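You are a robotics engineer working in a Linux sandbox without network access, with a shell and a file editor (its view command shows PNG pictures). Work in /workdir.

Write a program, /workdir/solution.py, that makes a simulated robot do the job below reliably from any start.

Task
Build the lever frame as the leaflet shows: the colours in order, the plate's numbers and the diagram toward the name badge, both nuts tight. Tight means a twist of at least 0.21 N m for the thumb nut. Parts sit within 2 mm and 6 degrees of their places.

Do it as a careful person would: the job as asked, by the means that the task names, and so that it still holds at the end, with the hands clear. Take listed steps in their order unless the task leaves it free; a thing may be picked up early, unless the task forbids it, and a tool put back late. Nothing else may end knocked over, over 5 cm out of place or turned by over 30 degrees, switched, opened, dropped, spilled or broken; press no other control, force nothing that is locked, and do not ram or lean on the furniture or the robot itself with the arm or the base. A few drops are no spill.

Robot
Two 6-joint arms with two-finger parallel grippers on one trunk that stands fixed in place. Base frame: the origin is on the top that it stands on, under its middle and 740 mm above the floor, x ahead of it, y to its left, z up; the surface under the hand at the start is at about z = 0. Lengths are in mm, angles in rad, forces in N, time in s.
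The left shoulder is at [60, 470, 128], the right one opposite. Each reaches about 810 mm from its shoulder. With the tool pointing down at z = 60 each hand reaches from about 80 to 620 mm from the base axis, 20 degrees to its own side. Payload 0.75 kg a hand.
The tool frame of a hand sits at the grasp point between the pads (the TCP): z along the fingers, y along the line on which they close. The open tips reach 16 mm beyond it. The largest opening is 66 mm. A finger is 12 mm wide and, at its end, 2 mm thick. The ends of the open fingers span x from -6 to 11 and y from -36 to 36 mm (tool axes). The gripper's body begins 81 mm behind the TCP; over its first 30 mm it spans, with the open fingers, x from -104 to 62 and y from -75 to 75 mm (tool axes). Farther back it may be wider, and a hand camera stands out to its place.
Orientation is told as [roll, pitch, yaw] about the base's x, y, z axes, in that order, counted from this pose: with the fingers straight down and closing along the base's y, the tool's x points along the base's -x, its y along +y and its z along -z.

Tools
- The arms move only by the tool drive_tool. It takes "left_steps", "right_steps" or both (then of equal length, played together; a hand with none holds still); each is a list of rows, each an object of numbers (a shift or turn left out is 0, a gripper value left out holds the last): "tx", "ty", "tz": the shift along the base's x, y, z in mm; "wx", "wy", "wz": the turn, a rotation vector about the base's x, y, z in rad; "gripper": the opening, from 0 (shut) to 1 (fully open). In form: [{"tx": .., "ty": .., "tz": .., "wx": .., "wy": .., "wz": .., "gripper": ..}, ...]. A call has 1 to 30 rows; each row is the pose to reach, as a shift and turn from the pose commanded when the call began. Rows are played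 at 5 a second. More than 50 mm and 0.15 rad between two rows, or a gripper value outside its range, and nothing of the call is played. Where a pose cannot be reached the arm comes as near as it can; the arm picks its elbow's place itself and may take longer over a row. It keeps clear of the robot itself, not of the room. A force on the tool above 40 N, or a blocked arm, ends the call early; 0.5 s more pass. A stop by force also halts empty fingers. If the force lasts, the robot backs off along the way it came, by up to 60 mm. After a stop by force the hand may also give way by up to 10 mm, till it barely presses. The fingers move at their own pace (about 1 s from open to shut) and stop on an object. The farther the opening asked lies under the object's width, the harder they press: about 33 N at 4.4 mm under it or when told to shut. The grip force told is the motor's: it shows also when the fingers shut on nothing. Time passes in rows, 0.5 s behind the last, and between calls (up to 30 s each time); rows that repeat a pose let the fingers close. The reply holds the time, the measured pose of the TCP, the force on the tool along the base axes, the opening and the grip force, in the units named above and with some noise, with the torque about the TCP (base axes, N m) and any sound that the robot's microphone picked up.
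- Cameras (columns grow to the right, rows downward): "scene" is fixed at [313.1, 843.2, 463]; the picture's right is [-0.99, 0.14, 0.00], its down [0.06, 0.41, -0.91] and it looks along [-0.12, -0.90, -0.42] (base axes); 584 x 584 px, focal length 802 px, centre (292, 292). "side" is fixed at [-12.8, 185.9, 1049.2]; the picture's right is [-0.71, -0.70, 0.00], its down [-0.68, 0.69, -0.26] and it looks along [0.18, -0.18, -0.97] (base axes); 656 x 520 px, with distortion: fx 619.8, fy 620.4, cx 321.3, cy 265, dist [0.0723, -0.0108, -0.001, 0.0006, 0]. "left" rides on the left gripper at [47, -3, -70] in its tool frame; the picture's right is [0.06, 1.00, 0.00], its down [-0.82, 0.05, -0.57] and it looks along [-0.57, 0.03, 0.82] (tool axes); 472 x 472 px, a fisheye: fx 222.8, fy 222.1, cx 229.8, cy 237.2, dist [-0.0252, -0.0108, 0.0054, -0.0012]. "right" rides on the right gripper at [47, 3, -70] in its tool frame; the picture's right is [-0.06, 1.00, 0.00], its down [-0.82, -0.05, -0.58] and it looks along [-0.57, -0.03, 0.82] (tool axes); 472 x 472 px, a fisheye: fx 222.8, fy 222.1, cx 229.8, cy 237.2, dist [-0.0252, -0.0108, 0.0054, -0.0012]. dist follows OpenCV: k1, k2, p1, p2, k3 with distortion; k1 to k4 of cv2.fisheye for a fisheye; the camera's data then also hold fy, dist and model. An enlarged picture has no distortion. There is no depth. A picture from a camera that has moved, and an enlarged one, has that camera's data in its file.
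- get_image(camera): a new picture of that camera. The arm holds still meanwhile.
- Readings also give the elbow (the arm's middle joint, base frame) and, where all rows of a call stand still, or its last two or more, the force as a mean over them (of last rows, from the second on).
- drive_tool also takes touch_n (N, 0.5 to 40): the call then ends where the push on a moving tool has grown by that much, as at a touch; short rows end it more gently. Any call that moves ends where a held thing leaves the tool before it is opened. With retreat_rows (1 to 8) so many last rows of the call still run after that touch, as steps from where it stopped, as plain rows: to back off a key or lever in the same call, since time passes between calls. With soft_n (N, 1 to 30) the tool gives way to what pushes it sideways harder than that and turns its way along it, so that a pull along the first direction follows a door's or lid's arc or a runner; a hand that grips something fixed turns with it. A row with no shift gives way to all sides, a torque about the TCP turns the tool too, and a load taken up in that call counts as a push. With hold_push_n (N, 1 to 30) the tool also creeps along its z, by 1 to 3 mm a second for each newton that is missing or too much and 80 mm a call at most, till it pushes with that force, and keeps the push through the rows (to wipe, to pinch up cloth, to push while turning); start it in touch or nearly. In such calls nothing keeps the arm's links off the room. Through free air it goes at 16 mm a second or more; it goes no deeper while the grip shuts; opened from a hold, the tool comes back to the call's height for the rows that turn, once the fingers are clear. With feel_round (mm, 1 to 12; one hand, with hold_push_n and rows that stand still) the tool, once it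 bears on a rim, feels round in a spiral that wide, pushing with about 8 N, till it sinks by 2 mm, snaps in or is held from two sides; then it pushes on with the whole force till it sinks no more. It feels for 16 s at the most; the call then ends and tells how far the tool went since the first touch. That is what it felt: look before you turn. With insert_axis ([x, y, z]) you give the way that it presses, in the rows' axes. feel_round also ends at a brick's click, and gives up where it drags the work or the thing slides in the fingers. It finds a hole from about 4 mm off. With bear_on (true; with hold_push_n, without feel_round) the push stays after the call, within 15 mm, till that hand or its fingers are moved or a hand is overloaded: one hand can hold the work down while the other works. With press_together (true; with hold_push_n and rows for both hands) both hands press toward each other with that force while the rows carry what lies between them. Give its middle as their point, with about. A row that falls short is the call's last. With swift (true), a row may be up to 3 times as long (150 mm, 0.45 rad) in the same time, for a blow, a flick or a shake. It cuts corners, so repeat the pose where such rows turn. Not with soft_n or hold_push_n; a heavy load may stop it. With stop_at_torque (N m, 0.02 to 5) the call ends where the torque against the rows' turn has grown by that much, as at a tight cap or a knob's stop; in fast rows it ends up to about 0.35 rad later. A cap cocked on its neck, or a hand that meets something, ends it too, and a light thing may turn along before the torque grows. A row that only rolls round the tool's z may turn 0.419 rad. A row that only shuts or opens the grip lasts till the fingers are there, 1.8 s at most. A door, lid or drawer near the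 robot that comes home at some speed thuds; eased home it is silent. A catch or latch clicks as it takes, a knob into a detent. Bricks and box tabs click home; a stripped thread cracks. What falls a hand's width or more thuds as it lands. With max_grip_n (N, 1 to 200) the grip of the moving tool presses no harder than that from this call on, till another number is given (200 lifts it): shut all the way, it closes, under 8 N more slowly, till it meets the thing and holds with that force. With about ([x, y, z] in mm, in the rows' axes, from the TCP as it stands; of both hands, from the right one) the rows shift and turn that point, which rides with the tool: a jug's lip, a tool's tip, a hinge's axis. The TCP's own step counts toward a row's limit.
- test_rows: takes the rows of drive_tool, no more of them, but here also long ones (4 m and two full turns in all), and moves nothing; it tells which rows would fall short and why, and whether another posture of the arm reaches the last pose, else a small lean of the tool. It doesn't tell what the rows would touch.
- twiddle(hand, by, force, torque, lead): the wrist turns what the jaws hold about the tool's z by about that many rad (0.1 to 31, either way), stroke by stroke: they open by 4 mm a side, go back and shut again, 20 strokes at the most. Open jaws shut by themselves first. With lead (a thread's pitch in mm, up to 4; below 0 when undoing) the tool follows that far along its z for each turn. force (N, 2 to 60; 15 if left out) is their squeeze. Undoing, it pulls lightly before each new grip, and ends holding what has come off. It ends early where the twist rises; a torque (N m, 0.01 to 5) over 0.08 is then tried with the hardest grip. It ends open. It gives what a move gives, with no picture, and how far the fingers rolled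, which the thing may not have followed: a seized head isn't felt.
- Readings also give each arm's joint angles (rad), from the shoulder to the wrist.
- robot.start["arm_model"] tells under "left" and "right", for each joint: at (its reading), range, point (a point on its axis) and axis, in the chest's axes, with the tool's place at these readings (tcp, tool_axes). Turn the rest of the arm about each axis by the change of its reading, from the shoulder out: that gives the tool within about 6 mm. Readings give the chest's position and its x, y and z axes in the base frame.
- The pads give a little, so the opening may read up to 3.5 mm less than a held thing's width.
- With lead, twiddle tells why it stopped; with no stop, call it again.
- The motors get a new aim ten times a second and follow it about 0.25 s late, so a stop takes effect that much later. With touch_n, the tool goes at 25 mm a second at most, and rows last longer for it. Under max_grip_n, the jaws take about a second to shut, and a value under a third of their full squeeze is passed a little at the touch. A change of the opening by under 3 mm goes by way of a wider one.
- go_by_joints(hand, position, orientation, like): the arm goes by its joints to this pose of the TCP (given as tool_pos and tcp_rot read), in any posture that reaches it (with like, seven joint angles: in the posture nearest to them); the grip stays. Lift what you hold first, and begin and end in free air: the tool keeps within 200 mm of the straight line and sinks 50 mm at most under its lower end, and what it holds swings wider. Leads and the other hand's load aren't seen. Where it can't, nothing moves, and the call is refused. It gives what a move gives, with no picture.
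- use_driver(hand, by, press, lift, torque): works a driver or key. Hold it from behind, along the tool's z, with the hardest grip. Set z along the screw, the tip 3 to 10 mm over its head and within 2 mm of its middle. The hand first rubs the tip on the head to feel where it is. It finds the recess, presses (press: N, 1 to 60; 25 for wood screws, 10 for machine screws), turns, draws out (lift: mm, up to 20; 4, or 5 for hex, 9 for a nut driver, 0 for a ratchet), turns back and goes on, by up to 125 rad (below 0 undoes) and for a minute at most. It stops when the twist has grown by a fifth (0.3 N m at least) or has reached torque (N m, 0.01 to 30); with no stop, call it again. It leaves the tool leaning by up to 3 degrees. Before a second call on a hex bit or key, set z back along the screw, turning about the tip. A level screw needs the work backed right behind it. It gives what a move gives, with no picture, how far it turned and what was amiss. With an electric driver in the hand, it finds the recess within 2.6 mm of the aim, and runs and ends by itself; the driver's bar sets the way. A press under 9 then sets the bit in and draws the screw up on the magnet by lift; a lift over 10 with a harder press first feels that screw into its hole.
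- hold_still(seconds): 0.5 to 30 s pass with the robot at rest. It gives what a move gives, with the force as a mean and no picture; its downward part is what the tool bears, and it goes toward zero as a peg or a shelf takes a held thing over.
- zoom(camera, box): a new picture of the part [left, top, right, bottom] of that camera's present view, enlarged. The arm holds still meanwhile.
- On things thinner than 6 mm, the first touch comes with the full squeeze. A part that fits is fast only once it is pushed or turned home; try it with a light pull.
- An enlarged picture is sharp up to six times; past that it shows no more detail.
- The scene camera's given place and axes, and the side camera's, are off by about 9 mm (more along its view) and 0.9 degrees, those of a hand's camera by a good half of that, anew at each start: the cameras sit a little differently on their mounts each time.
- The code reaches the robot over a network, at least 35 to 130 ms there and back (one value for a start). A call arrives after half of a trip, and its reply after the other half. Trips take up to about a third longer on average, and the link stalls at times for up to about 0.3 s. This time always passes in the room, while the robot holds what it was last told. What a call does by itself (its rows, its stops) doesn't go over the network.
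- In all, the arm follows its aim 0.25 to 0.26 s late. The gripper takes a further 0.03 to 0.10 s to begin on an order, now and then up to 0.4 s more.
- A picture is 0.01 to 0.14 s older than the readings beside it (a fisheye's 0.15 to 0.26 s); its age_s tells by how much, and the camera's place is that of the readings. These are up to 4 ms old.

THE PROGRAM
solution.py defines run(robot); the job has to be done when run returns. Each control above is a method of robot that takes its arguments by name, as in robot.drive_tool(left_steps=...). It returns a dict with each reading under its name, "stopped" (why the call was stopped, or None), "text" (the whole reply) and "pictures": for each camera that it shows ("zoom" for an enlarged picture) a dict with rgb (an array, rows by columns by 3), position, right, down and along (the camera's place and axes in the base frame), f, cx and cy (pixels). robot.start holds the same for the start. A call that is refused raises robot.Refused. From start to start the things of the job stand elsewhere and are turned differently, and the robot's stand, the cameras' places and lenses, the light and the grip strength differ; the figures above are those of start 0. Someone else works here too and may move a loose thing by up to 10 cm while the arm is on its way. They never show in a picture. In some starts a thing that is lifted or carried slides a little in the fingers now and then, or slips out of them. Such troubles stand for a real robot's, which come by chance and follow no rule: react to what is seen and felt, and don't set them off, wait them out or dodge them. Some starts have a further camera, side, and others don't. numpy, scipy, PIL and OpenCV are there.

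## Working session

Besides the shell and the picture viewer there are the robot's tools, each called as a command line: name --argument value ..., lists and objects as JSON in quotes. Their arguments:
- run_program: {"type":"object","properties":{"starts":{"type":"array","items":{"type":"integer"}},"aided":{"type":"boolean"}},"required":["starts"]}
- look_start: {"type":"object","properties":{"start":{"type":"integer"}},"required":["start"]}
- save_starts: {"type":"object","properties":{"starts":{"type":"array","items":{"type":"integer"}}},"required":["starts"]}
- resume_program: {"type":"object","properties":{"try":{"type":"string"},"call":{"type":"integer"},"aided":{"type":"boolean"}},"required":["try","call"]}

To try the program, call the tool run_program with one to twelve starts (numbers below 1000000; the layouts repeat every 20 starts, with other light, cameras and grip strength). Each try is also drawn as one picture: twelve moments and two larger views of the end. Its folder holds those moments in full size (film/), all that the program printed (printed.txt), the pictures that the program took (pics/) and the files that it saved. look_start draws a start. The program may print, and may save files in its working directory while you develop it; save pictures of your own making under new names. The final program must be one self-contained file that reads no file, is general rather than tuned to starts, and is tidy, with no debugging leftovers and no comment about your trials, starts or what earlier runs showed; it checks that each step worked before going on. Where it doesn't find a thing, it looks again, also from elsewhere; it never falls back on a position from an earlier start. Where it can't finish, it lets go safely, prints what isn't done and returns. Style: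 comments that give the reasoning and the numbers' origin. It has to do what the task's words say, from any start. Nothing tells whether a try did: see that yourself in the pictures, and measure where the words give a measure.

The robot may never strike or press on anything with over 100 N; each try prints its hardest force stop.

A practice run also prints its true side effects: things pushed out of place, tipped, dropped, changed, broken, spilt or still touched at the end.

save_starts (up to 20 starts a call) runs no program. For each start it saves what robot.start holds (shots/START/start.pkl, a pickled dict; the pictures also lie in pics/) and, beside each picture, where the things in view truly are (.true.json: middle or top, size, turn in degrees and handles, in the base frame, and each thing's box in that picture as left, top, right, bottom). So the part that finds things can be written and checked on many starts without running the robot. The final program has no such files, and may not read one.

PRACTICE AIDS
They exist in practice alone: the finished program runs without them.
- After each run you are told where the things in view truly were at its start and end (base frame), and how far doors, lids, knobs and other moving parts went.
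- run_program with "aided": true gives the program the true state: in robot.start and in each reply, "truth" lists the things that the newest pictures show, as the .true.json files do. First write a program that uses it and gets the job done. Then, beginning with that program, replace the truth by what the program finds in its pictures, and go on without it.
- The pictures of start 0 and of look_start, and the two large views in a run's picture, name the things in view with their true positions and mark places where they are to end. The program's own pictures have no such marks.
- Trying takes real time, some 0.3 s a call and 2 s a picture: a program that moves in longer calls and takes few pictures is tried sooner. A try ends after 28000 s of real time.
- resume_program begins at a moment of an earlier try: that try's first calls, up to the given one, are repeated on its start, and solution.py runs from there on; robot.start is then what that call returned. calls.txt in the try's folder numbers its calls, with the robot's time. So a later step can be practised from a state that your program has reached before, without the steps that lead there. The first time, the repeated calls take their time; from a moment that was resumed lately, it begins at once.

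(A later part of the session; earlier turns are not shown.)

```bash
cd /workdir && cat src/p2_vision.py src/p3_arm.py
```

```text
# ----------------------------------------------------------------------------------------------
# Seeing: a shape is laid over a picture and moved till its edges lie on the picture's edges
# ----------------------------------------------------------------------------------------------

DIRECTIONS = 8          # edges are sorted by their direction, in steps of 22.5 degrees
FAINTEST_EDGE = 5.0     # grey levels per pixel; the cameras' grain stays under it once smoothed


def lens_pixels(lens, points):
    """Column and row of points given in camera axes."""
    centre = np.array([lens["cx"], lens["cy"]])
    if lens.get("model") != "fisheye":
        return points[..., :2] / np.maximum(points[..., 2:], 1e-3) * lens["f"] + centre
    out = np.linalg.norm(points[..., :2], axis=-1, keepdims=True)
    angle = np.arctan2(out, points[..., 2:])
    bent = angle * (1 + sum(k * angle ** (2 * i + 2) for i, k in enumerate(lens["dist"])))
    return points[..., :2] * bent / np.maximum(out, 1e-9) * [lens["f"], lens["fy"]] + centre


class View:
    """One picture, the camera's pose, and the solids (the fingers) that are in its way."""

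    def __init__(self, picture, camera, blockers=NOTHING):
        self.lens, self.camera, self.blockers = picture, camera, blockers
        self.image = cv2.GaussianBlur(picture["rgb"].astype(np.float32), (0, 0), 0.7)
        self.size = np.array(self.image.shape[1::-1])
        self.distances = None

    def pixels(self, points):
        return lens_pixels(self.lens, apply(inverse(self.camera), points))

    def shows(self, points, pixels):
        inside = ((pixels > 4) & (pixels < self.size - 5)).all(-1)
        if self.lens.get("model") == "fisheye":
            inside &= np.linalg.norm(pixels - self.size / 2, axis=-1) < self.size[0] / 2 - 10
        return inside & ((points - self.camera[:3, 3]) @ self.camera[:3, 2] > 5)

    def colours(self, pixels):
        where = pixels.astype(np.float32).reshape(-1, *pixels.shape[-2:])
        found = cv2.remap(self.image, where, None, cv2.INTER_CUBIC, borderMode=cv2.BORDER_REPLICATE)
        return found.reshape(*pixels.shape[:-1], 3)

    def edge_distance(self, pixels, normals):
        """How far each pixel lies from the nearest edge that runs the same way."""
        if self.distances is None:
            gx = cv2.Sobel(self.image, cv2.CV_32F, 1, 0)
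            gy = cv2.Sobel(self.image, cv2.CV_32F, 0, 1)
            channel = (gx ** 2 + gy ** 2).argmax(2)[..., None]
            gx, gy = (np.take_along_axis(g, channel, 2)[..., 0] for g in (gx, gy))
            edges = cv2.Canny(gx.astype(np.int16), gy.astype(np.int16), 5 * FAINTEST_EDGE,
                              8 * FAINTEST_EDGE, L2gradient=True) > 0
            angle, step = np.arctan2(gy, gx), np.pi / DIRECTIONS
            self.distances = np.array([cv2.distanceTransform(
                np.uint8(~(edges & (np.abs(wrap(angle - i * step, np.pi)) < 0.9 * step))),
                cv2.DIST_L2, 3) for i in range(DIRECTIONS)])
        sort = np.round(np.arctan2(normals[:, 1], normals[:, 0]) / np.pi * DIRECTIONS).astype(int)
        at = np.clip(pixels + 0.5, 0, self.size - 1).astype(int)
        return self.distances[sort % DIRECTIONS, at[..., 1], at[..., 0]]

    def edge_offsets(self, pixels, normals, reach):
        """For each pixel, the signed way along its normal to the likeliest edge (NaN: none)."""
        way = np.arange(-reach - 1, reach + 1.01, 0.5)
        line = pixels[:, None] + way[:, None] * normals[:, None]
        side = 1.5 * normals[:, None, ::-1] * [1, -1]
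        profile = (self.colours(line - side) + self.colours(line) + self.colours(line + side)) / 3
        slope = np.linalg.norm(profile[:, 2:] - profile[:, :-2], axis=2)
        before, here, after, way = slope[:, :-2], slope[:, 1:-1], slope[:, 2:], way[2:-2]
        peak = (here >= before) & (here > after) & (here > FAINTEST_EDGE)
        worth = np.where(peak, np.sqrt(here) * np.exp(-(way / reach) ** 2), 0)
        best = np.arange(len(pixels)), worth.argmax(1)
        bend = np.minimum(before[best] - 2 * here[best] + after[best], -1e-6)
        offsets = way[best[1]] + 0.25 * (before[best] - after[best]) / bend
        return np.where(worth[best] > 0, offsets, np.nan)


class Outline:
    """The visible edge samples of a shape in one view, and how they move with the shape."""

    def __init__(self, view, shape, place, blockers, pivot=(0, 0, 0), chosen=None):
        points, tangents = shape.samples(apply(inverse(place), view.camera[:3, 3]))
        if chosen is None:
            chosen = np.flatnonzero(np.isfinite(points[:, 0]))
            world = apply(place, points[chosen])
            shown = view.shows(world, view.pixels(world))
            solids = np.concatenate([shape.solids_at(place), blockers, view.blockers])
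            chosen = chosen[shown][~hidden(view.camera[:3, 3], world[shown], solids)]
        self.chosen = chosen = chosen[np.isfinite(points[chosen, 0])]
        points, tangents = points[chosen], tangents[chosen]
        nudged = points + 0.1 * np.vstack([np.zeros(3), np.eye(3)])[:, None]
        pixels = view.pixels(apply(place, nudged))
        self.pixels = pixels[0]
        shift = np.moveaxis(pixels[1:] - pixels[0], 0, 2) / 0.1        # pixels per mm, n x 2 x 3
        self.motion = np.concatenate([shift, np.cross((points - pivot)[:, None], shift)], 2)
        along = np.einsum("nij,nj->ni", shift, tangents)
        length = np.maximum(np.linalg.norm(along, axis=1), 1e-9)
        self.normals = along[:, ::-1] * [1, -1] / length[:, None]
        # An edge seen end-on piles its samples on a few pixels; they count for that much less.
        self.weights = np.minimum(length / np.linalg.norm(shift, axis=(1, 2)) * 1.41, 1) ** 2

    def misfit(self, view, steps, cap, most=120):
        """Mean distance from the picture's edges (0 to 1) after each of these steps."""
        some = slice(None, None, len(self.pixels) // most + 1)
        pixels = self.pixels[some] + np.einsum("nij,kj->kni", self.motion[some], steps, optimize=True)
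        far = np.minimum(view.edge_distance(pixels, self.normals[some]), cap) / cap
        return far @ self.weights[some] / self.weights[some].sum()


class Fit:
    def __init__(self, place, support=0.0, count=0.0, information=None):
        self.pose = place
        self.support = support          # share of the visible outline that lies on edges
        self.count = count              # samples that do
        self.information = information  # inverse covariance of shift and turn, in the part's axes
        self.evidence = 2 * count - count / support if support else -np.inf     # these, less the others


def stepped(place, step, pivot):
    """place, shifted along its own axes and turned about its own point pivot."""
    return place @ pose(np.add(pivot, step[:3]), step[3:]) @ pose(np.negative(pivot))


def refine(views, shape, guess, spread, blockers, pivot, step, reaches):
    """Gauss-Newton on the edges' offsets, looking less and less far for each sample's edge."""
    chosen = [None] * len(views)
    for k, reach in enumerate(reaches):
        place = stepped(guess, step, pivot)
        outlines = [Outline(view, shape, place, blockers, pivot, None if k % 3 == 0 else seen)
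                    for view, seen in zip(views, chosen)]
        chosen = [outline.chosen for outline in outlines]
        used = [(v, o) for v, o in zip(views, outlines) if len(o.pixels)]
        if sum(o.weights.sum() for o in outlines) < 8:
            return Fit(guess), step
        offsets = np.concatenate([v.edge_offsets(o.pixels, o.normals, reach) for v, o in used])
        rates = np.vstack([np.einsum("ni,nij->nj", o.normals, o.motion) for _, o in used])
        shares = np.concatenate([o.weights for _, o in used])
        found = np.isfinite(offsets)
        offsets = np.where(found, offsets, 0)
        # Neighbouring samples err alike, so all of them together count as 40, each good to 0.4 px.
        trust = min(1, 40 / shares.sum()) / max(0.4, reach / 5) ** 2
        change = np.zeros(6)
        for _ in range(4):
            left = offsets - rates @ change
            weights = trust * shares * found / (1 + (left / (0.25 * reach)) ** 2)
            information = rates.T * weights @ rates
            change = np.linalg.solve(information + np.diag(spread ** -2),
                                     rates.T @ (weights * offsets) - step / spread ** 2)
        step = step + change
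    count = shares @ (found * np.exp(-((offsets - rates @ change) / 1.2) ** 2))
    return Fit(stepped(guess, step, pivot), count / shares.sum(), count, information), step


def fit(views, shape, guess, spread, blockers=NOTHING, pivot=(0, 0, 0), starts=4):
    """The shape's pose near guess. spread: how far off guess may be (mm and rad, its own axes)."""
    spread = np.array(spread, float)
    outlines = [(v, Outline(v, shape, guess, blockers, pivot)) for v in views]
    outlines = [(v, o) for v, o in outlines if o.weights.sum() >= 4]
    if not outlines:
        return Fit(guess)
    motion = np.concatenate([o.motion for _, o in outlines])
    apart = np.einsum("nij,nik->jk", motion, motion) / len(motion)    # mean square pixels a step

    def misfit(steps, cap):
        unlikely = 0.004 * ((steps / spread) ** 2).sum(1)
        return np.mean([o.misfit(v, steps, cap) for v, o in outlines], 0) + unlikely

    # Parallel edges make for many false fits: try poses at random, and follow the best few.
    chance = np.random.default_rng(0)
    steps = np.vstack([np.zeros(6), chance.normal(size=(1500, 6)) * spread * 1.2])
    cap = np.clip(np.sqrt(np.diag(apart) @ spread ** 2) / 2, 3, 8)
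    for scale in (0.35, 0.15):
        best = steps[np.argsort(misfit(steps, cap))[:30]]
        steps = np.vstack([best, np.repeat(best, 25, 0) + chance.normal(size=(750, 6)) * spread * scale])
        cap = max(3, cap * 0.7)
    steps, fits = steps[np.argsort(misfit(steps, cap))[:300]], []
    while len(steps) and len(fits) < starts:
        found, step = refine(views, shape, guess, spread, blockers, pivot, steps[0],
                             (5, 4, 3, 2.5, 2, 2))
        fits.append((found.support - 0.002 * ((step / spread) ** 2).sum(), found))
        for tried in (steps[0], step):
            steps = steps[np.einsum("kj,jl,kl->k", steps - tried, apart, steps - tried) > 2.0 ** 2]
    return max(fits, key=lambda pair: pair[0])[1]


def apart(a, b, shape, by=4):
    """Whether a shape at these two poses is more than one sighting of the same thing."""
    if shape in (PILLAR, NUT):                  # their yaw makes no difference
        a, b = (apply(m, [(0, 0, 0), (0, 0, shape.hull[:, 2].max())]) for m in (a, b))
        return np.abs(a.mean(0) - b.mean(0)).max() > by or abs(unit(a[1] - a[0]) @ unit(b[1] - b[0])) < 0.95
    step = difference(a, b)
    return np.linalg.norm(step[:3]) > by or np.linalg.norm(step[3:]) > by / 27


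def search(view, shape, rests, middle, half, yaws, blockers=NOTHING, most=8, possible=None):
    """Likely poses of the shape anywhere in a square of the table, best first.

    rests: its poses on the spot (how it lies, how high) before it is turned by one of yaws."""
    tile = 50.0                                 # over this width a shape's look hardly changes
    scale = np.linalg.norm(view.camera[:3, 3] - [*middle, 0]) / view.lens["f"]      # mm a pixel
    ticks = np.arange(-tile / 2, tile / 2, max(2.0 * scale, 1.2))
    grid = np.array([(x, y, 0) for x in ticks for y in ticks])
    count = int(np.ceil(2 * half / tile))
    found = []
    for index in np.ndindex(count, count):
        spot = middle + (np.array(index) - (count - 1) / 2) * tile
        for yaw in yaws:
            for rest in rests:
                if shape is PILLAR and tilt_of(rest) < 0.1 and yaw != yaws[0]:
                    continue
                place = standing(*spot, 0, yaw) @ rest
                outline = Outline(view, shape, place, blockers)
                if outline.weights.sum() < 0.15 * len(shape.points):
                    continue
                misfit = outline.misfit(view, np.c_[grid @ place[:3, :3], 0 * grid], 4, most=90)
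                found.append((misfit.min(), pose(grid[misfit.argmin()]) @ place))
    poses = []
    for _, place in sorted(found, key=lambda pair: pair[0]):
        if len(poses) < most and all(apart(place, other, shape, 8) for other in poses):
            if possible is None or possible(place):
                poses.append(place)
    return poses

# ----------------------------------------------------------------------------------------------
# An arm: its readings are some degrees off and its joints stick, and this layer hides both
# ----------------------------------------------------------------------------------------------

JOINTS = [0, 1, 3, 4, 5, 6]     # the readings list seven joints, but the third never moves
WIDEST = 66.0                   # the gripper's largest opening
TIPS = 16.0                     # how far the fingertips reach beyond the TCP
WRIST = 171.0                   # how far the wrist lies behind the TCP
LONGEST_REACH = 596.0           # from shoulder to wrist; at 606 the elbow is straight
SHORT_REACH = 240.0             # folded up further, the hand may meet its own upper arm
POINTING_DOWN = np.diag([-1.0, 1.0, -1.0, 1.0])
# A joint stays this far (rad) behind its aim, whichever way it goes: measured by going to and fro.
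# The shoulder's lag, and its droop under the arm's weight, grow with the reach; these are for 400 mm.
FRICTION_LAG = np.array([2.5, 11.5, 5.5, 1.5, 2.0, 1.0]) / 1000
DROOP = np.array([0, -35, 0, 0, 0, 0]) / 1000
# Roughly the mm that the fingertips go for one rad of each joint.
LEVERAGE = np.array([500, 500, 350, 190, 190, 50])


class Trouble(Exception):
    """A step did not work; the message says what was seen or felt."""


def hand_at(x, y, z, yaw=0.0):
    """Fingers down; at yaw 0 they close along y and the camera is on the robot's side."""
    return standing(x, y, z, yaw) @ POINTING_DOWN


def roll_of(tool):
    """How far the hand is turned about the vertical, whatever its lean."""
    m = tool @ POINTING_DOWN
    return np.arctan2(m[1, 0] - m[0, 1], m[0, 0] + m[1, 1])


def line(a, b, pace, turn=0.11):
    """Hand poses from a (left out) to b, pace mm and turn rad apart at the most.

    The wrist's roll has an end, so the hand never turns through the yaw of 180 degrees."""
    rolls = roll_of(a), roll_of(b)
    a, b = (moved(m, (0, 0, 0, 0, 0, -roll)) for m, roll in zip((a, b), rolls))
    step, roll = difference(b, a), rolls[1] - rolls[0]
    angle = np.hypot(roll, np.linalg.norm(step[3:]))
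    count = int(np.ceil(max(np.linalg.norm(step[:3]) / pace, angle / turn, 1)))
    return [moved(moved(a, step * t), (0, 0, 0, 0, 0, rolls[0] + roll * t))
            for t in np.arange(1, count + 1) / count]


def camera_of(picture):
    return from_axes(picture["right"], picture["down"], picture["along"], picture["position"])


class Arm:
    """All poses that go in and out are true ones, as far as offsets and mount are known."""

    def __init__(self, robot, side):
        self.robot, self.side = robot, side
        model, chest = robot.start["arm_model"][side], np.array(robot.start["chest position"])
        self.home = np.array(model["at"])[JOINTS]
        self.points = np.array(model["point"])[JOINTS] + chest
        self.axes = unit(np.array(model["axis"])[JOINTS])
        self.limits = np.array(model["range"])[JOINTS]
        self.home_tool = from_axes(*model["tool_axes"], model["tcp"] + chest)
        self.offsets = np.zeros(6)      # true joint angles less read ones
        self.joints = self.home         # as read
        self.note(robot.hold_still(seconds=0.5))
        # The pose last commanded: the hand starts out told to point straight down, and sags from it.
        self.aim = hand_at(*self.read[:3, 3])
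        if np.linalg.norm(difference(self.aim, self.read)) > 0.05:
            self.aim = self.read
        self.heading = np.zeros(6)      # the way each joint went last
        self.sag, self.drag = np.zeros(6), np.zeros(6)      # what is learned beyond droop and lag
        self.sag = self.solve(self.aim, self.joints) - self.joints - self.lead(self.joints)
        self.usual_sag = self.sag
        self.goal = self.joints         # where the last move was to end
        self.lens = robot.get_image(camera=side)["pictures"][side]
        self.told_mount = inverse(self.read) @ camera_of(self.lens)
        self.mount = self.told_mount    # the camera's true pose in tool axes

    def forward(self, joints):
        """The tool's pose at these joint angles, and how it changes with each of them."""
        m, axes, points = np.eye(4), [], []
        for axis, point, angle in zip(self.axes, self.points, joints - self.home):
            axes.append(m[:3, :3] @ axis)
            points.append(apply(m, point))
            m = m @ pose(point, axis * angle) @ pose(-point)
        m = m @ self.home_tool
        return m, np.vstack([np.cross(axes, m[:3, 3] - points).T, np.transpose(axes)])

    def solve(self, target, joints):
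        for _ in range(40):
            m, rates = self.forward(joints)
            step = np.linalg.lstsq(rates, difference(target, m), rcond=None)[0]
            size = np.abs(step).max()
            joints = joints + step * min(1, 0.3 / max(size, 1e-9))
            if size < 1e-4:
                return joints
        raise Trouble(f"the {self.side} arm cannot reach {np.round(target[:3, 3])}")

    def reaches(self, target):
        """Whether the hand gets there from its usual posture with every joint short of its end."""
        joints = self.home
        try:
            for step in line(self.home_tool, target, 400, 0.8):
                joints = self.solve(step, joints)
        except Trouble:
            return False
        joints = joints - self.offsets
        inside = (joints > self.limits[:, 0] + 0.1) & (joints < self.limits[:, 1] - 0.1)
        wrist = apply(target, (0, 0, -WRIST))
        reach = np.linalg.norm(wrist - self.points[1])
        if not inside.all() or reach > LONGEST_REACH:
            return False
        if reach > SHORT_REACH:
            return True
        aim = self.forward(joints + self.lead(joints))[0]
        rows = [self.row(raised(aim, z)) for z in (100, -10)]          # 10 mm lower, to be sure
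        return "short" not in self.robot.test_rows(**{self.side + "_steps": rows})["text"]

    def row(self, aim):
        return dict(zip(("tx", "ty", "tz", "wx", "wy", "wz"), difference(aim, self.aim).tolist()))

    def note(self, reply):
        roll, pitch, yaw = reply[self.side + "_tcp_rot"]
        self.read = (standing(*reply[self.side + "_tool_pos"], yaw) @ pose(turn=(0, pitch, 0))
                     @ pose(turn=(roll, 0, 0)) @ POINTING_DOWN)
        # The pose is told more finely than the joint angles, which only pick the posture.
        self.joints = self.solve(self.read, np.array(reply[self.side + "_joint angles"])[JOINTS])
        self.gap = reply[self.side + "_finger_gap"]
        self.torque = reply[self.side + "_ft_torque"][2]       # about the vertical

    @property
    def pose(self):
        return self.forward(self.joints + self.offsets)[0]

    def lead(self, joints):
        """How far each joint's aim must lie from these angles for it to come to rest on them."""
        reach = np.linalg.norm((apply(self.forward(joints)[0], (0, 0, -110)) - self.points[1])[:2]) / 400
        lag = FRICTION_LAG * [1, reach, 1, 1, 1, 1] + self.drag
        return self.sag + DROOP * reach + lag * self.heading

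    def play(self, aims, grip=None, squeeze=200):
        """Sets the fingers' opening, then sends the aims; a step too long for one row takes several."""
        path = [self.aim]
        for aim in aims:
            path += line(path[-1], aim, 48, 0.14)
        path = path[grip is None:]              # a first row that stands still waits for the fingers
        while path:
            some, path, options = path[:30], path[30:], {}
            rows = [self.row(aim) for aim in some]
            if grip is not None:
                rows[0]["gripper"], options["max_grip_n"] = min(grip / WIDEST, 1.0), squeeze
            reply = self.robot.drive_tool(**{self.side + "_steps": rows}, **options)
            self.note(reply)
            self.aim, grip = some[-1], None
            behind = difference(self.aim, self.read)
            if reply["stopped"] or np.linalg.norm(behind[:3]) > 45 or np.linalg.norm(behind[3:]) > 0.25:
                self.lose_aim()
                raise Trouble(f"the {self.side} arm: {reply['stopped'] or 'it fell short'}")

    def lose_aim(self):
        """After the robot has moved by itself its aim is not known; it lies near the reading."""
        self.aim, self.goal = self.read, self.joints
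        self.heading = np.zeros(6)
        self.sag = self.usual_sag = self.sag - self.lead(self.joints)

    def move(self, *targets, pace=35, grip=None, touching=False, rest=1):
        """Straight lines through the targets, at pace mm a row.

        Each joint's aim leads by its friction lag. What lag is left at the end is learned, unless
        the hand is touching something: then it is the push (about 1 N a mm)."""
        joints, aims = (self.goal if touching else self.joints), []
        here = self.forward(joints + self.offsets)[0]
        for target in targets:
            steps = line(here, target, pace)
            for step in steps:
                before = joints
                joints = self.solve(step, joints + self.offsets) - self.offsets
                going = np.abs(joints - before) * LEVERAGE * len(steps) > 0.25
                self.heading = np.where(going, np.sign(joints - before), self.heading)
                aims.append(self.forward(joints + self.lead(joints))[0])
            if pace > 15 and target is not targets[-1]:
                aims.append(aims[-1])           # at speed the arm would cut the corner
            here = target
        self.goal = joints
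        self.play(aims + aims[-1:] * rest, grip)
        if touching:
            return
        missed = self.goal - self.joints        # part of it is chance, so only part is made up for
        if pace > 10:
            self.sag, self.drag = self.sag + 0.5 * missed, 0.5 * self.drag
        else:
            self.sag = self.sag + 0.4 * missed
            self.drag = np.clip(self.drag + 0.4 * missed * self.heading, -FRICTION_LAG, FRICTION_LAG)
        # No joint sags by 1 degree more than usual: that much is an error in the aim as noted here.
        excess = self.sag - np.clip(self.sag, self.usual_sag - 0.017, self.usual_sag + 0.017)
        if excess.any():
            self.sag = self.sag - excess
            self.aim = self.forward(self.solve(self.aim, self.joints) - excess)[0]

    def settle(self, target, within=0.7, point=(0, 0, TIPS), height=1.5, turn=0.015, tries=8):
        """Corrects till this point of the tool is where target puts it: sideways, and in height."""
        for _ in range(tries):
            tool, rates = self.forward(self.joints + self.offsets)
            off = apply(target, point) - apply(tool, point)
            if np.abs(difference(target, tool)[3:]).max() > turn:
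                self.move(target, pace=10)
            elif np.linalg.norm(off[:2]) > within or abs(off[2]) > height:
                # The wrist joints only move in jumps, so the big joints take up the rest; and the
                # shoulder, which jumps too, is left alone if the others keep the height well enough.
                rates = rates[:3, :3] + np.cross(rates[3:, :3].T, tool[:3, :3] @ point).T
                change = np.zeros(6)
                change[[0, 2]] = np.linalg.lstsq(rates[:2, [0, 2]], off[:2], rcond=None)[0]
                if abs(off[2] - rates[2] @ change[:3]) > 0.8 * height:
                    change[:3] = np.linalg.solve(rates, off)
                self.move(self.forward(self.joints + self.offsets + change)[0], pace=10)
            else:
                return

    def twist(self, target, grip=None, squeeze=200):
        """Turns the hand on the spot, with no lead for friction: gripping again and again shakes
        the joints loose, and they would creep by all of the lead."""
        self.heading, aims = np.zeros(6), []
        for step in line(self.forward(self.goal + self.offsets)[0], target, 5, 0.135):
            self.goal = self.solve(step, self.goal + self.offsets) - self.offsets
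            aims.append(self.forward(self.goal + self.lead(self.goal))[0])
        self.play(aims, grip, squeeze)

    def grip(self, opening):
        """Opens or shuts the fingers where they are."""
        self.play([self.aim], opening)

    def look(self, points=None):
        """A view from the hand's camera: the whole picture, or enlarged to hold these points."""
        if points is None:
            picture = self.robot.get_image(camera=self.side)["pictures"][self.side]
        else:
            pixels = lens_pixels(self.lens, apply(inverse(self.pose @ self.mount), points))
            size = self.lens["rgb"].shape[0]
            low = np.clip(pixels.min(0) - 4, 0, size - 40)
            high = np.clip(pixels.max(0) + 4, low + 40, size)
            box = [int(edge) for edge in (*low, *high)]
            picture = self.robot.zoom(camera=self.side, box=box)["pictures"]["zoom"]
        # The arm creeps a little after a move; the camera's data say where it has got to.
        self.read = camera_of(picture) @ inverse(self.told_mount)
        self.joints = self.solve(self.read, self.joints)
        tool = self.pose
        return View(picture, tool @ self.mount, fingers_shape(self.gap).solids_at(tool))


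def corners(place, x, y, z):
    return apply(place, [(a, b, c) for a in x for b in y for c in z])


def calibrate(arms, fingers, sightings):
    """Finds each arm's joint offsets and camera mount, and the base's pose, from what they saw.

    fingers: for each arm, its fingers' fit in camera axes. sightings: (arm, its joints, the base's
    fit in camera axes). Returns the base's pose and each sighting's misfit, in sigmas."""
    # What to expect of the offsets (rad) and of the mount (mm, rad), from the robot's description.
    spread = np.tile([0.03, 0.01, 0.01, 0.05, 0.05, 0.05, 5, 5, 7, 0.007, 0.007, 0.007], len(arms))
    arm, joints, seen = sightings[0]
    first = arm.forward(joints + arm.offsets)[0] @ arm.mount @ seen.pose

    def take(x):
        for arm, own in zip(arms, (x[3:] * spread).reshape(-1, 12)):
            arm.offsets, arm.mount = own[:6], moved(arm.told_mount, own[6:])
        return standing(first[0, 3] + x[0], first[1, 3] + x[1], 0, yaw_of(first) + x[2] / 100)

    def misfit(seen, expected):
        # Beyond the picture's own error, the arm bends and the model errs by 0.3 mm and 0.1 degree.
        doubt = np.linalg.inv(seen.information + 1e-3 * np.eye(6)) + np.diag([0.3] * 3 + [0.0017] * 3) ** 2
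        error = difference(inverse(seen.pose) @ expected, np.eye(4))
        return np.linalg.solve(np.linalg.cholesky(doubt), error)

    def misfits(x):
        base = take(x)
        of_base = [misfit(seen, inverse(arm.forward(joints + arm.offsets)[0] @ arm.mount) @ base)
                   for arm, joints, seen in sightings]
        of_fingers = [misfit(seen, inverse(arm.mount)) for arm, seen in zip(arms, fingers)]
        return np.concatenate(of_base + of_fingers + [x[3:]])

    best = least_squares(misfits, np.zeros(3 + len(spread)), x_scale="jac", ftol=1e-4)
    return take(best.x), np.linalg.norm(best.fun[:6 * len(sightings)].reshape(-1, 6), axis=1)
```

```bash
cd /workdir && cat src/p4_bench.py src/p5_watch.py
```

```text
# ----------------------------------------------------------------------------------------------
# The bench: where the things are, and the ways between them
# ----------------------------------------------------------------------------------------------

QUARTER = np.pi / 2


class Part:
    def __init__(self, name, shape, place):
        self.name, self.shape = name, shape
        self.carrier, self.local = None, place  # the hand or base it goes with, and its pose there

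    @property
    def pose(self):
        return self.carrier.pose @ self.local if self.carrier else self.local

    @pose.setter
    def pose(self, place):
        self.local = inverse(self.carrier.pose) @ place if self.carrier else place

    def goes_with(self, carrier):
        place, self.carrier = self.pose, carrier
        self.pose = place


def heights(shape, place):
    return apply(place, shape.hull)[:, 2]


class Bench:
    def __init__(self, robot):
        self.robot = robot
        self.arms = self.left, self.right = Arm(robot, "left"), Arm(robot, "right")
        self.known = []                         # the parts that have been seen, and not missed since

    def other(self, arm):
        return self.right if arm is self.left else self.left

    def load(self, arm):
        return next((part for part in self.known if part.carrier is arm), None)

    def blockers(self, but=None):
        solids = [part.shape.solids_at(part.pose) for part in self.known if part is not but]
        return np.concatenate([NOTHING] + solids)

    def room(self, arm, tool, gap, but=None):
        """How far the hand at this pose, and what it holds, stay from everything else."""
        hand, load = hand_shape(round(gap)), self.load(arm)
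        bodies = [(hand, tool)] + ([(load.shape, tool @ load.local)] if load else [])
        others = [(part.shape, part.pose) for part in self.known if part not in (load, but)]
        others += [(LEAFLET, np.eye(4)), (COLUMN, np.eye(4))]
        others += [(hand_shape(WIDEST), self.other(arm).read)]
        gaps = [clearance(*body, *other) for body in bodies for other in others]
        # Only the fingers may go down among the boards' pegs and rims, which are 14 mm high.
        gaps.append(heights(hand, tool)[hand.hull[:, 2] < -40].min() - 14)
        return min(gaps + [heights(*body).min() for body in bodies[1:]])

    def in_the_clear(self, arm, tool, gap):
        """This pose, raised if need be till the hand and its load are out from among the levers."""
        above = (raised(tool, height) for height in range(0, 150, 10))
        return next((place for place in above if self.room(arm, place, gap) > 7), tool)

    def travel(self, arm, target, grip=None):
        """Takes the hand there by the shortest way that keeps 15 mm off all things."""
        start, gap = arm.pose, max(arm.gap, grip or 0)
        ends = [(end[:3, 3], self.room(arm, end, gap)) for end in (start, target)]

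        @functools.cache
        def passes(i, j):
            poses, k = line(spots[i], spots[j], 5, 0.04), 0
            while k < len(poses):
                # Near its ends the way cannot be freer than they are.
                need = min(15, *(room - 3 + 0.1 * np.linalg.norm(poses[k][:3, 3] - end)
                                 for end, room in ends))
                spare = self.room(arm, poses[k], gap) - need
                if spare < 0:
                    return False
                k += 1 + int(spare / 10)
            return True

        # Ways lead over things, or along the free strip between the work and the robot.
        aside = 130 if arm is self.left else -130
        spots = [start, target]
        for end in (start, target):
            rises = [0] + [z - end[2, 3] for z in range(80, 290, 34) if z > end[2, 3] + 10]
            spots += [pose((x, y, z)) @ end for x, y in ((0, 0), (-80, 0), (-80, aside), (0, aside))
                      for z in rises if (x or y or z) and (not x or end[0, 3] + x > 140)]
        places = np.array([spot[:3, 3] for spot in spots])
        costs = np.linalg.norm(places[:, None] - places, axis=2) + 60      # corners take time too
        reaches = functools.cache(lambda i: i < 2 or arm.reaches(spots[i]))
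        while True:
            before = dijkstra(costs, indices=0, return_predecessors=True)[1]
            if before[1] < 0:
                raise Trouble(f"the {arm.side} hand finds no free way")
            way = [1]
            while way[0]:
                way.insert(0, before[way[0]])
            for i, j in zip(way, way[1:]):
                if not reaches(j):
                    costs[:, j] = np.inf
                    break
                if not passes(i, j):
                    costs[i, j] = np.inf
                    break
            else:
                return arm.move(*[spots[i] for i in way[1:]], grip=grip, rest=2)

    def park(self, arm):
        """High over the board on its own side, the hand is out of the other one's way."""
        place = hand_at(290, 310 if arm is self.left else -310, 225)
        if np.linalg.norm(difference(place, arm.pose)[:3]) > 40:
            self.travel(arm, place)

    def back_off(self, arm):
        """Straight up is the way out of every socket and stud, and over whatever has fallen."""
        here = arm.pose
        for rise in np.arange(205 - here[2, 3], 10, -20):
            if arm.reaches(raised(here, rise)):
                return arm.move(raised(here, rise), pace=10)

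# ----------------------------------------------------------------------------------------------
# Finding the parts, and keeping an eye on them
# ----------------------------------------------------------------------------------------------

PAD_X = 3.7                     # the middle of the fingertips, in tool axes
ROUND_SHAPES = (PILLAR, NUT)
# The leaflet's levers 1 to 6, and their paint's red, green and blue as a share of the table's.
PAINTS = {"yellow": (0.91, 0.76, 0.24), "red": (0.80, 0.28, 0.24), "blue": (0.36, 0.43, 0.59),
          "black": (0.31, 0.30, 0.31), "brown": (0.56, 0.39, 0.29), "white": (1.12, 1.15, 1.21)}
# How a part that has toppled lies on the table.
TOPPLED = {LEVER: [pose((-17 * s, 0, 8.9), (0, s * QUARTER, 0)) for s in (1, -1)]
           + [pose((0, 17 * s, 21.8), (s * QUARTER, 0, 0)) for s in (1, -1)],
           PILLAR: [pose((-17, 0, 8.95), (0, QUARTER, 0))]}
# Where a hand looks from: mm from the middle of what it looks at, and its yaw. The fingers hide a
# third of the view, and another third each time.
LOOKOUTS = [(25, 0, 0), (-30, 0, 0), (0, 45, -1.1), (0, -45, 1.1), (75, 0, 0)]


def level(place, z):
    return standing(place[0, 3], place[1, 3], z, yaw_of(place))


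def at_rest(seen, z):
    """A pose as seen, less the picture's errors if that leaves it upright, or at height z as well."""
    if tilt_of(seen) > 0.07:
        return seen
    return level(seen, z if abs(seen[2, 3] - z) < 3 else seen[2, 3])


def surroundings(points, place, margin=8):
    """A box round a part's points. Enlarged more than this, rounded edges are too broad to find."""
    low, high = points.min(0), points.max(0)
    x, y = ((min(low[i], -16) - margin, max(high[i], 16) + margin) for i in (0, 1))
    return corners(place, x, y, (low[2], high[2]))


def doubt(shape, sideways, height, tilt):
    """The spread for a fit. Its ends being off tells a shape's yaw; a pillar shows no yaw at all."""
    yaw = {PILLAR: 0.001, NUT: 0.12}.get(shape, 0.4 * sideways / np.abs(shape.hull[:, :2]).max())
    return np.array([sideways, sideways, height, tilt, tilt, yaw])


def paint_of(view, place, blockers):
    """The name of a lever's colour, from its block. The view's lighter part is mostly the table."""
    spots = [(x, y, BLOCK_TOP) for x in (-5, 0, 5) for y in (-18, -13, 10, 14, 18)]
    spots += [(x, y, z) for x in span(9) for y in (-15, -5, 5, 15) for z in (16, 22, 28)]
    spots += [(x, y, z) for x in span(4) for y in span(21.9) for z in (16, 22, 28)]
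    spots = apply(place, spots)
    solids = np.concatenate([LEVER.solids_at(place), blockers, view.blockers])
    pixels = view.pixels(spots)
    pixels = pixels[view.shows(spots, pixels) & ~hidden(view.camera[:3, 3], spots, solids)]
    if len(pixels) < 4:
        return None
    light = view.image.sum(2)
    low, high = np.percentile(light, (70, 92))
    white = np.median(view.image[(light > low) & (light < high)], 0)
    paint = np.median(view.colours(pixels), 0).clip(0) / white
    return min(PAINTS, key=lambda name: np.linalg.norm(np.log((paint + 0.06) / np.add(PAINTS[name], 0.06))))


class Watch(Bench):
    def __init__(self, robot):
        super().__init__(robot)
        # Till a part is seen, its pose only says where to begin looking: the base is in front of
        # the robot, the levers' board on the left and the fittings' board on the right.
        left, right = (standing(x, y, BOARD_TOP, -QUARTER) for x, y in ((265, 320), (225, -285)))
        self.base = Part("base", BASE, standing(280, 45, 0, -QUARTER))
        self.levers = [Part(f"{paint} lever", LEVER, left) for paint in PAINTS]
        self.pillars = [Part("pillar", PILLAR, right) for _ in range(2)]
        self.nuts = [Part("nut", NUT, right) for _ in range(2)]
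        self.plate, self.diagram = Part("plate", PLATE, right), Part("diagram", DIAGRAM, right)

    def look(self, arm, points=None):
        view, other = arm.look(points), self.other(arm)
        hand = hand_shape(round(other.gap)).solids_at(other.pose)
        view.blockers = np.concatenate([view.blockers, hand])
        return view

    def base_in(self, view):
        """The base's best fit in a view from above, wherever it stands within 110 mm."""
        yaws = yaw_of(self.base.pose) + np.radians(np.arange(-30, 31, 5))
        rests = [standing(0, 0, z) for z in (-12, 12)]      # an arm not yet calibrated errs as much
        guesses = search(view, BASE, rests, self.base.pose[:2, 3], 110, yaws, most=4)
        fits = [fit([view], BASE, guess, [6, 6, 12, 0.06, 0.06, 0.03], starts=2) for guess in guesses]
        return max(fits, key=lambda seen: seen.count, default=Fit(self.base.pose))

    def survey(self):
        """Calibrates both arms on the base, which each of them looks at from four sides or more."""
        fingers, sightings = [], []
        for arm in self.arms:
            self.park(arm)
            shape = fingers_shape(arm.gap)
            shape.solids = NOTHING
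            view = View(arm.look().lens, arm.told_mount)
            seen = fit([view], shape, np.eye(4), [5, 4, 7, 0.008, 0.008, 0.008])
            seen.pose = inverse(arm.told_mount) @ seen.pose
            arm.mount = inverse(seen.pose)
            fingers.append(seen)
        for arm, side in zip(self.arms, (1, -1)):
            own = []
            for x, y, z, yaw in ((300, 130, 210, 0), (270, 70, 150, -1.57), (290, 0, 150, 0),
                                 (220, 40, 180, 0.79), (240, 90, 200, -0.6), (310, 30, 200, 0.4)):
                if len(own) < 4:
                    arm.move(hand_at(x, 20 + side * y, z, side * yaw), rest=2)
                    view = arm.look()
                    seen = self.base_in(view)
                    seen.pose = inverse(view.camera) @ seen.pose
                    own += [(arm, arm.joints, seen)] * (seen.support > 0.7)
            self.park(arm)
            if len(own) < 3:
                raise Trouble(f"the {arm.side} hand does not see the base")
            sightings += own
        self.base.pose, misfits = calibrate(self.arms, fingers, sightings)
        say('survey', np.round(misfits.max(), 1), [round(float(f.support), 2) for f in fingers + [s[2] for s in sightings]], np.round(xyzw(self.base.pose), 1))
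        if misfits.max() > 6:                   # a false sighting; true ones stay within 3 sigmas
            del sightings[misfits.argmax()]
            self.base.pose, misfits = calibrate(self.arms, fingers, sightings)
        if misfits.max() > 6:
            raise Trouble("the views of the base disagree")
        self.known.append(self.base)

    def lookouts(self, middle):
        """Takes an empty hand to one place after another over this spot, and then all over the
        table, and yields it and the middle of what it sees. At 205 mm it passes over everything."""
        elsewhere = [np.array([x, y]) for x in (170, 350) for y in range(-400, 401, 160)]
        elsewhere.sort(key=lambda spot: np.linalg.norm(spot - middle))
        tours = [(middle, lookout) for lookout in LOOKOUTS] + [(spot, LOOKOUTS[0]) for spot in elsewhere]
        for spot, (x, y, yaw) in tours:
            tool = hand_at(max(spot[0] + x, 190), spot[1] + y, 205, yaw)
            for arm in self.arms[::1 if spot[1] > 0 else -1]:
                if not self.load(arm) and arm.reaches(tool):
                    self.park(self.other(arm))
                    if self.room(arm, tool, WIDEST) > 10:
                        self.travel(arm, tool, WIDEST)
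                        yield arm, spot
                        break

    def vacant(self, shape, place):
        """Whether a shape could be there, or would take up the room of a known part."""
        core = apply(place, (shape.hull + shape.hull.mean(0)) / 2)
        solids = self.blockers()
        return (solids[..., :3] @ core.T + solids[..., 3:] < 0).all(1).any(0).mean() < 0.1

    def spot(self, arm, view, middle, parts, fallen):
        """Poses of things shaped like these parts, best first: guessed in the whole view, and
        borne out by an enlarged one."""
        shape, blockers = parts[0].shape, self.blockers()
        z = PLATE_REST if shape is PLATE else BOARD_TOP
        if fallen:                              # on the table or a board, the base, or the plate
            floors = (3, 20, 58) if shape in ROUND_SHAPES else (3, 20)
            rests = [raised(rest, z) for rest in [np.eye(4)] + TOPPLED.get(shape, []) for z in floors]
            yaws, spread = np.arange(0, 360, 10), doubt(shape, 3, 4, 0.08)
        else:
            rests, spread = [standing(0, 0, z)], doubt(shape, 3, 3, 0.005)
            yaws = np.arange(-130, -49, 10 if shape is LEVER else 5)
        if shape is NUT or shape is PILLAR and not fallen:
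            yaws = [0, 10, 20]
        guesses = search(view, shape, rests, middle, 175, np.radians(yaws), blockers,
                         10 + 2 * len(parts), lambda place: self.vacant(shape, place))
        fits = [fit([view], shape, guess, spread, blockers, starts=2) for guess in guesses]
        tried, proved = [], []
        for seen in sorted(fits, key=lambda seen: -seen.evidence):
            if (seen.support > 0.45 and len(tried) < len(parts) + (5 if fallen else 2)
                    and all(apart(seen.pose, other, shape) for other in tried)):
                tried.append(seen.pose)
                close = self.look(arm, surroundings(shape.hull, seen.pose))
                first = seen
                seen = fit([close], shape, seen.pose, spread * [0.6, 0.6, 1, 1, 1, 1], blockers)
                if shape not in ROUND_SHAPES:   # front and back differ in a few edges only
                    turned = fit([close], shape, seen.pose @ standing(0, 0, 0, np.pi), spread, blockers)
                    say('     turned', round(turned.support, 2))
                    if turned.support > seen.support + (0 if fallen else 0.08):
                        seen = turned
                say('   spot', parts[0].name.split()[-1], int(fallen), round(first.support, 2), round(first.count), '->', round(seen.support, 2), round(seen.count), np.round(xyzw(seen.pose)))
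                proved.append(seen)
        proved.sort(key=lambda seen: -seen.support)
        return [at_rest(seen.pose, z) for seen in proved if seen.support > 0.62]

    def find(self, parts):
        """Looks for parts that lie near each other, till all are found."""
        missing = [part for part in parts if part not in self.known]
        if not missing:
            return
        for k, (arm, middle) in enumerate(self.lookouts(missing[0].pose[:2, 3])):
            view = self.look(arm)
            # The big shapes go first, since they hide others; at first only upright ones count.
            for fallen in (False, True)[:k + 1]:
                for shape in (DIAGRAM, PLATE, LEVER, PILLAR, NUT):
                    alike = [part for part in missing if part.shape is shape]
                    places = self.spot(arm, view, middle, alike, fallen) if alike else []
                    for place in places:
                        others = [shape.solids_at(p) for p in places if apart(p, place, shape, 20)]
                        paint = shape is LEVER and paint_of(view, place, np.concatenate([self.blockers()] + others))
                        part = next((p for p in alike if p in missing and
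                                     (shape is not LEVER or p.name == f"{paint} lever")), None)
                        if part and self.vacant(shape, place):
                            say('FOUND', part.name, np.round(xyzw(place), 1))
                            part.carrier, part.pose = None, place
                            missing.remove(part)
                            self.known.append(part)
            if not missing:
                return
        raise Trouble("not found: " + ", ".join(part.name for part in missing))

    def find_base(self):
        for arm, _ in self.lookouts(self.base.pose[:2, 3]):
            seen = self.base_in(self.look(arm))
            say('BASE', round(seen.support, 2), np.round(xyzw(seen.pose), 1))
            if seen.support > 0.6:
                self.base.pose = level(seen.pose, 0)
                return self.known.append(self.base)
        raise Trouble("not found: base")

    def miss(self, part, why):
        self.known.remove(part)
        raise Trouble(f"the {part.name} {why}")

    def refit(self, views, part, guess, spread, pivot=(0, 0, 0)):
        """A part's fit near guess, or five times as far off if it fits clearly better there."""
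        blockers = self.blockers(part)
        seen = fit(views, part.shape, guess, spread, blockers, pivot)
        if seen.support < 0.88:
            farther = fit(views, part.shape, guess, 5 * np.array(spread), blockers, pivot)
            if farther.support > seen.support + 0.08:
                say('   wide', round(seen.support, 2), round(farther.support, 2))
                return farther
        return seen

    def glance(self, arm, part):
        """A close look at a part that nothing holds. Notes where it is, and returns the fit."""
        close = self.look(arm, surroundings(part.shape.hull, part.pose))
        spread = doubt(part.shape, 2, *((0.7, 0.003) if tilt_of(part.pose) < 0.01 else (2, 0.02)))
        seen = self.refit([close], part, part.pose, spread)
        say('check', part.name, round(seen.support, 2), np.round(xyzw(inverse(part.pose) @ seen.pose), 1))
        if seen.support > 0.55:
            part.pose = at_rest(seen.pose, part.pose[2, 3])
        return seen

    def locate_base(self, views, near):
        """Notes where the base is; the fit is to be best near this point."""
        pivot = apply(inverse(self.base.pose), near) * [1, 1, 0]
        seen = self.refit(views, self.base, level(self.base.pose, 0),
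                          [1.5, 1.5, 1, 0.003, 0.003, 0.006], pivot)
        say('   base', round(seen.support, 2), np.round(xyzw(inverse(self.base.pose) @ seen.pose), 1))
        if seen.support < 0.45:
            self.miss(self.base, "is not where it was")
        self.base.pose = seen.pose

    def sight(self, arm, mark=None, eye=None):
        """Notes how the held part sits in the fingers, and where the base is if mark is a point of it.

        eye: the hand that looks, if it is the other one."""
        part, eye = self.load(arm), eye or arm
        # The part can slide on the pads and swing about the line between them, but hardly otherwise.
        across = np.abs(part.local[1, :3]) > 0.7
        spread = np.r_[np.where(across, 0.4, 1.0), np.where(across, 0.03, 0.007)]
        if part.shape in ROUND_SHAPES:
            spread[5] = doubt(part.shape, 1, 1, 1)[5]
        pads = apply(inverse(part.local), (PAD_X, 0, TIPS - 3))
        hull = part.shape.hull
        for margin in (8, 35):
            points = surroundings(hull[hull[:, 2] < 40] if eye is arm else hull, part.pose, margin)
            if mark is not None:
                points = np.vstack([points, corners(self.base.pose @ pose(mark), *[span(8)] * 3)])
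            close = self.look(eye, points)
            seen = self.refit([close], part, part.pose, spread * (1 + (eye is not arm)), pads)
            say('sight', part.name, round(seen.support, 2), np.round(xyzw(inverse(part.pose) @ seen.pose), 1), arm.gap)
            if seen.support > 0.5:
                part.pose = seen.pose
                if mark is not None:
                    self.locate_base([close, self.look(eye)], part.pose[:3, 3])
                return
        raise Trouble(f"the {part.name} is not seen in the fingers")

    def height(self, part, place=None):
        """How high the highest point of a part's foot is on the base."""
        foot = part.shape.hull * [1, 1, 0]
        return apply(inverse(self.base.pose) @ (part.pose if place is None else place), foot)[:, 2].max()

    def confirm(self, eye, part, seat, within):
        """Looks whether a part that was let go sits at seat on the base. Returns how much higher it is."""
        close = self.look(eye, surroundings(part.shape.hull, self.base.pose @ seat))
        self.locate_base([close, self.look(eye)], part.pose[:3, 3])
        place, spread = self.base.pose @ seat, doubt(part.shape, 0.5, 2, 0)
        spread[3:5] = np.minimum(1 / np.abs(part.shape.hull[:, 1::-1]).max(0), 0.02)
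        seen = self.refit([close], part, place, spread)
        off = apply(inverse(place), seen.pose[:3, 3])
        say('CONFIRM', part.name, round(seen.support, 2), np.round(xyzw(inverse(place) @ seen.pose), 1), round(self.height(part, seen.pose) - seat[2, 3], 1))
        if seen.support < 0.5:
            self.miss(part, "is not seen in its place")
        if self.height(part, seen.pose) > seat[2, 3] + within or np.linalg.norm(off[:2]) > 3:
            part.pose = seen.pose
            raise Trouble(f"the {part.name} does not sit in its place")
        part.carrier, part.local = self.base, seat
        return off[2]
```

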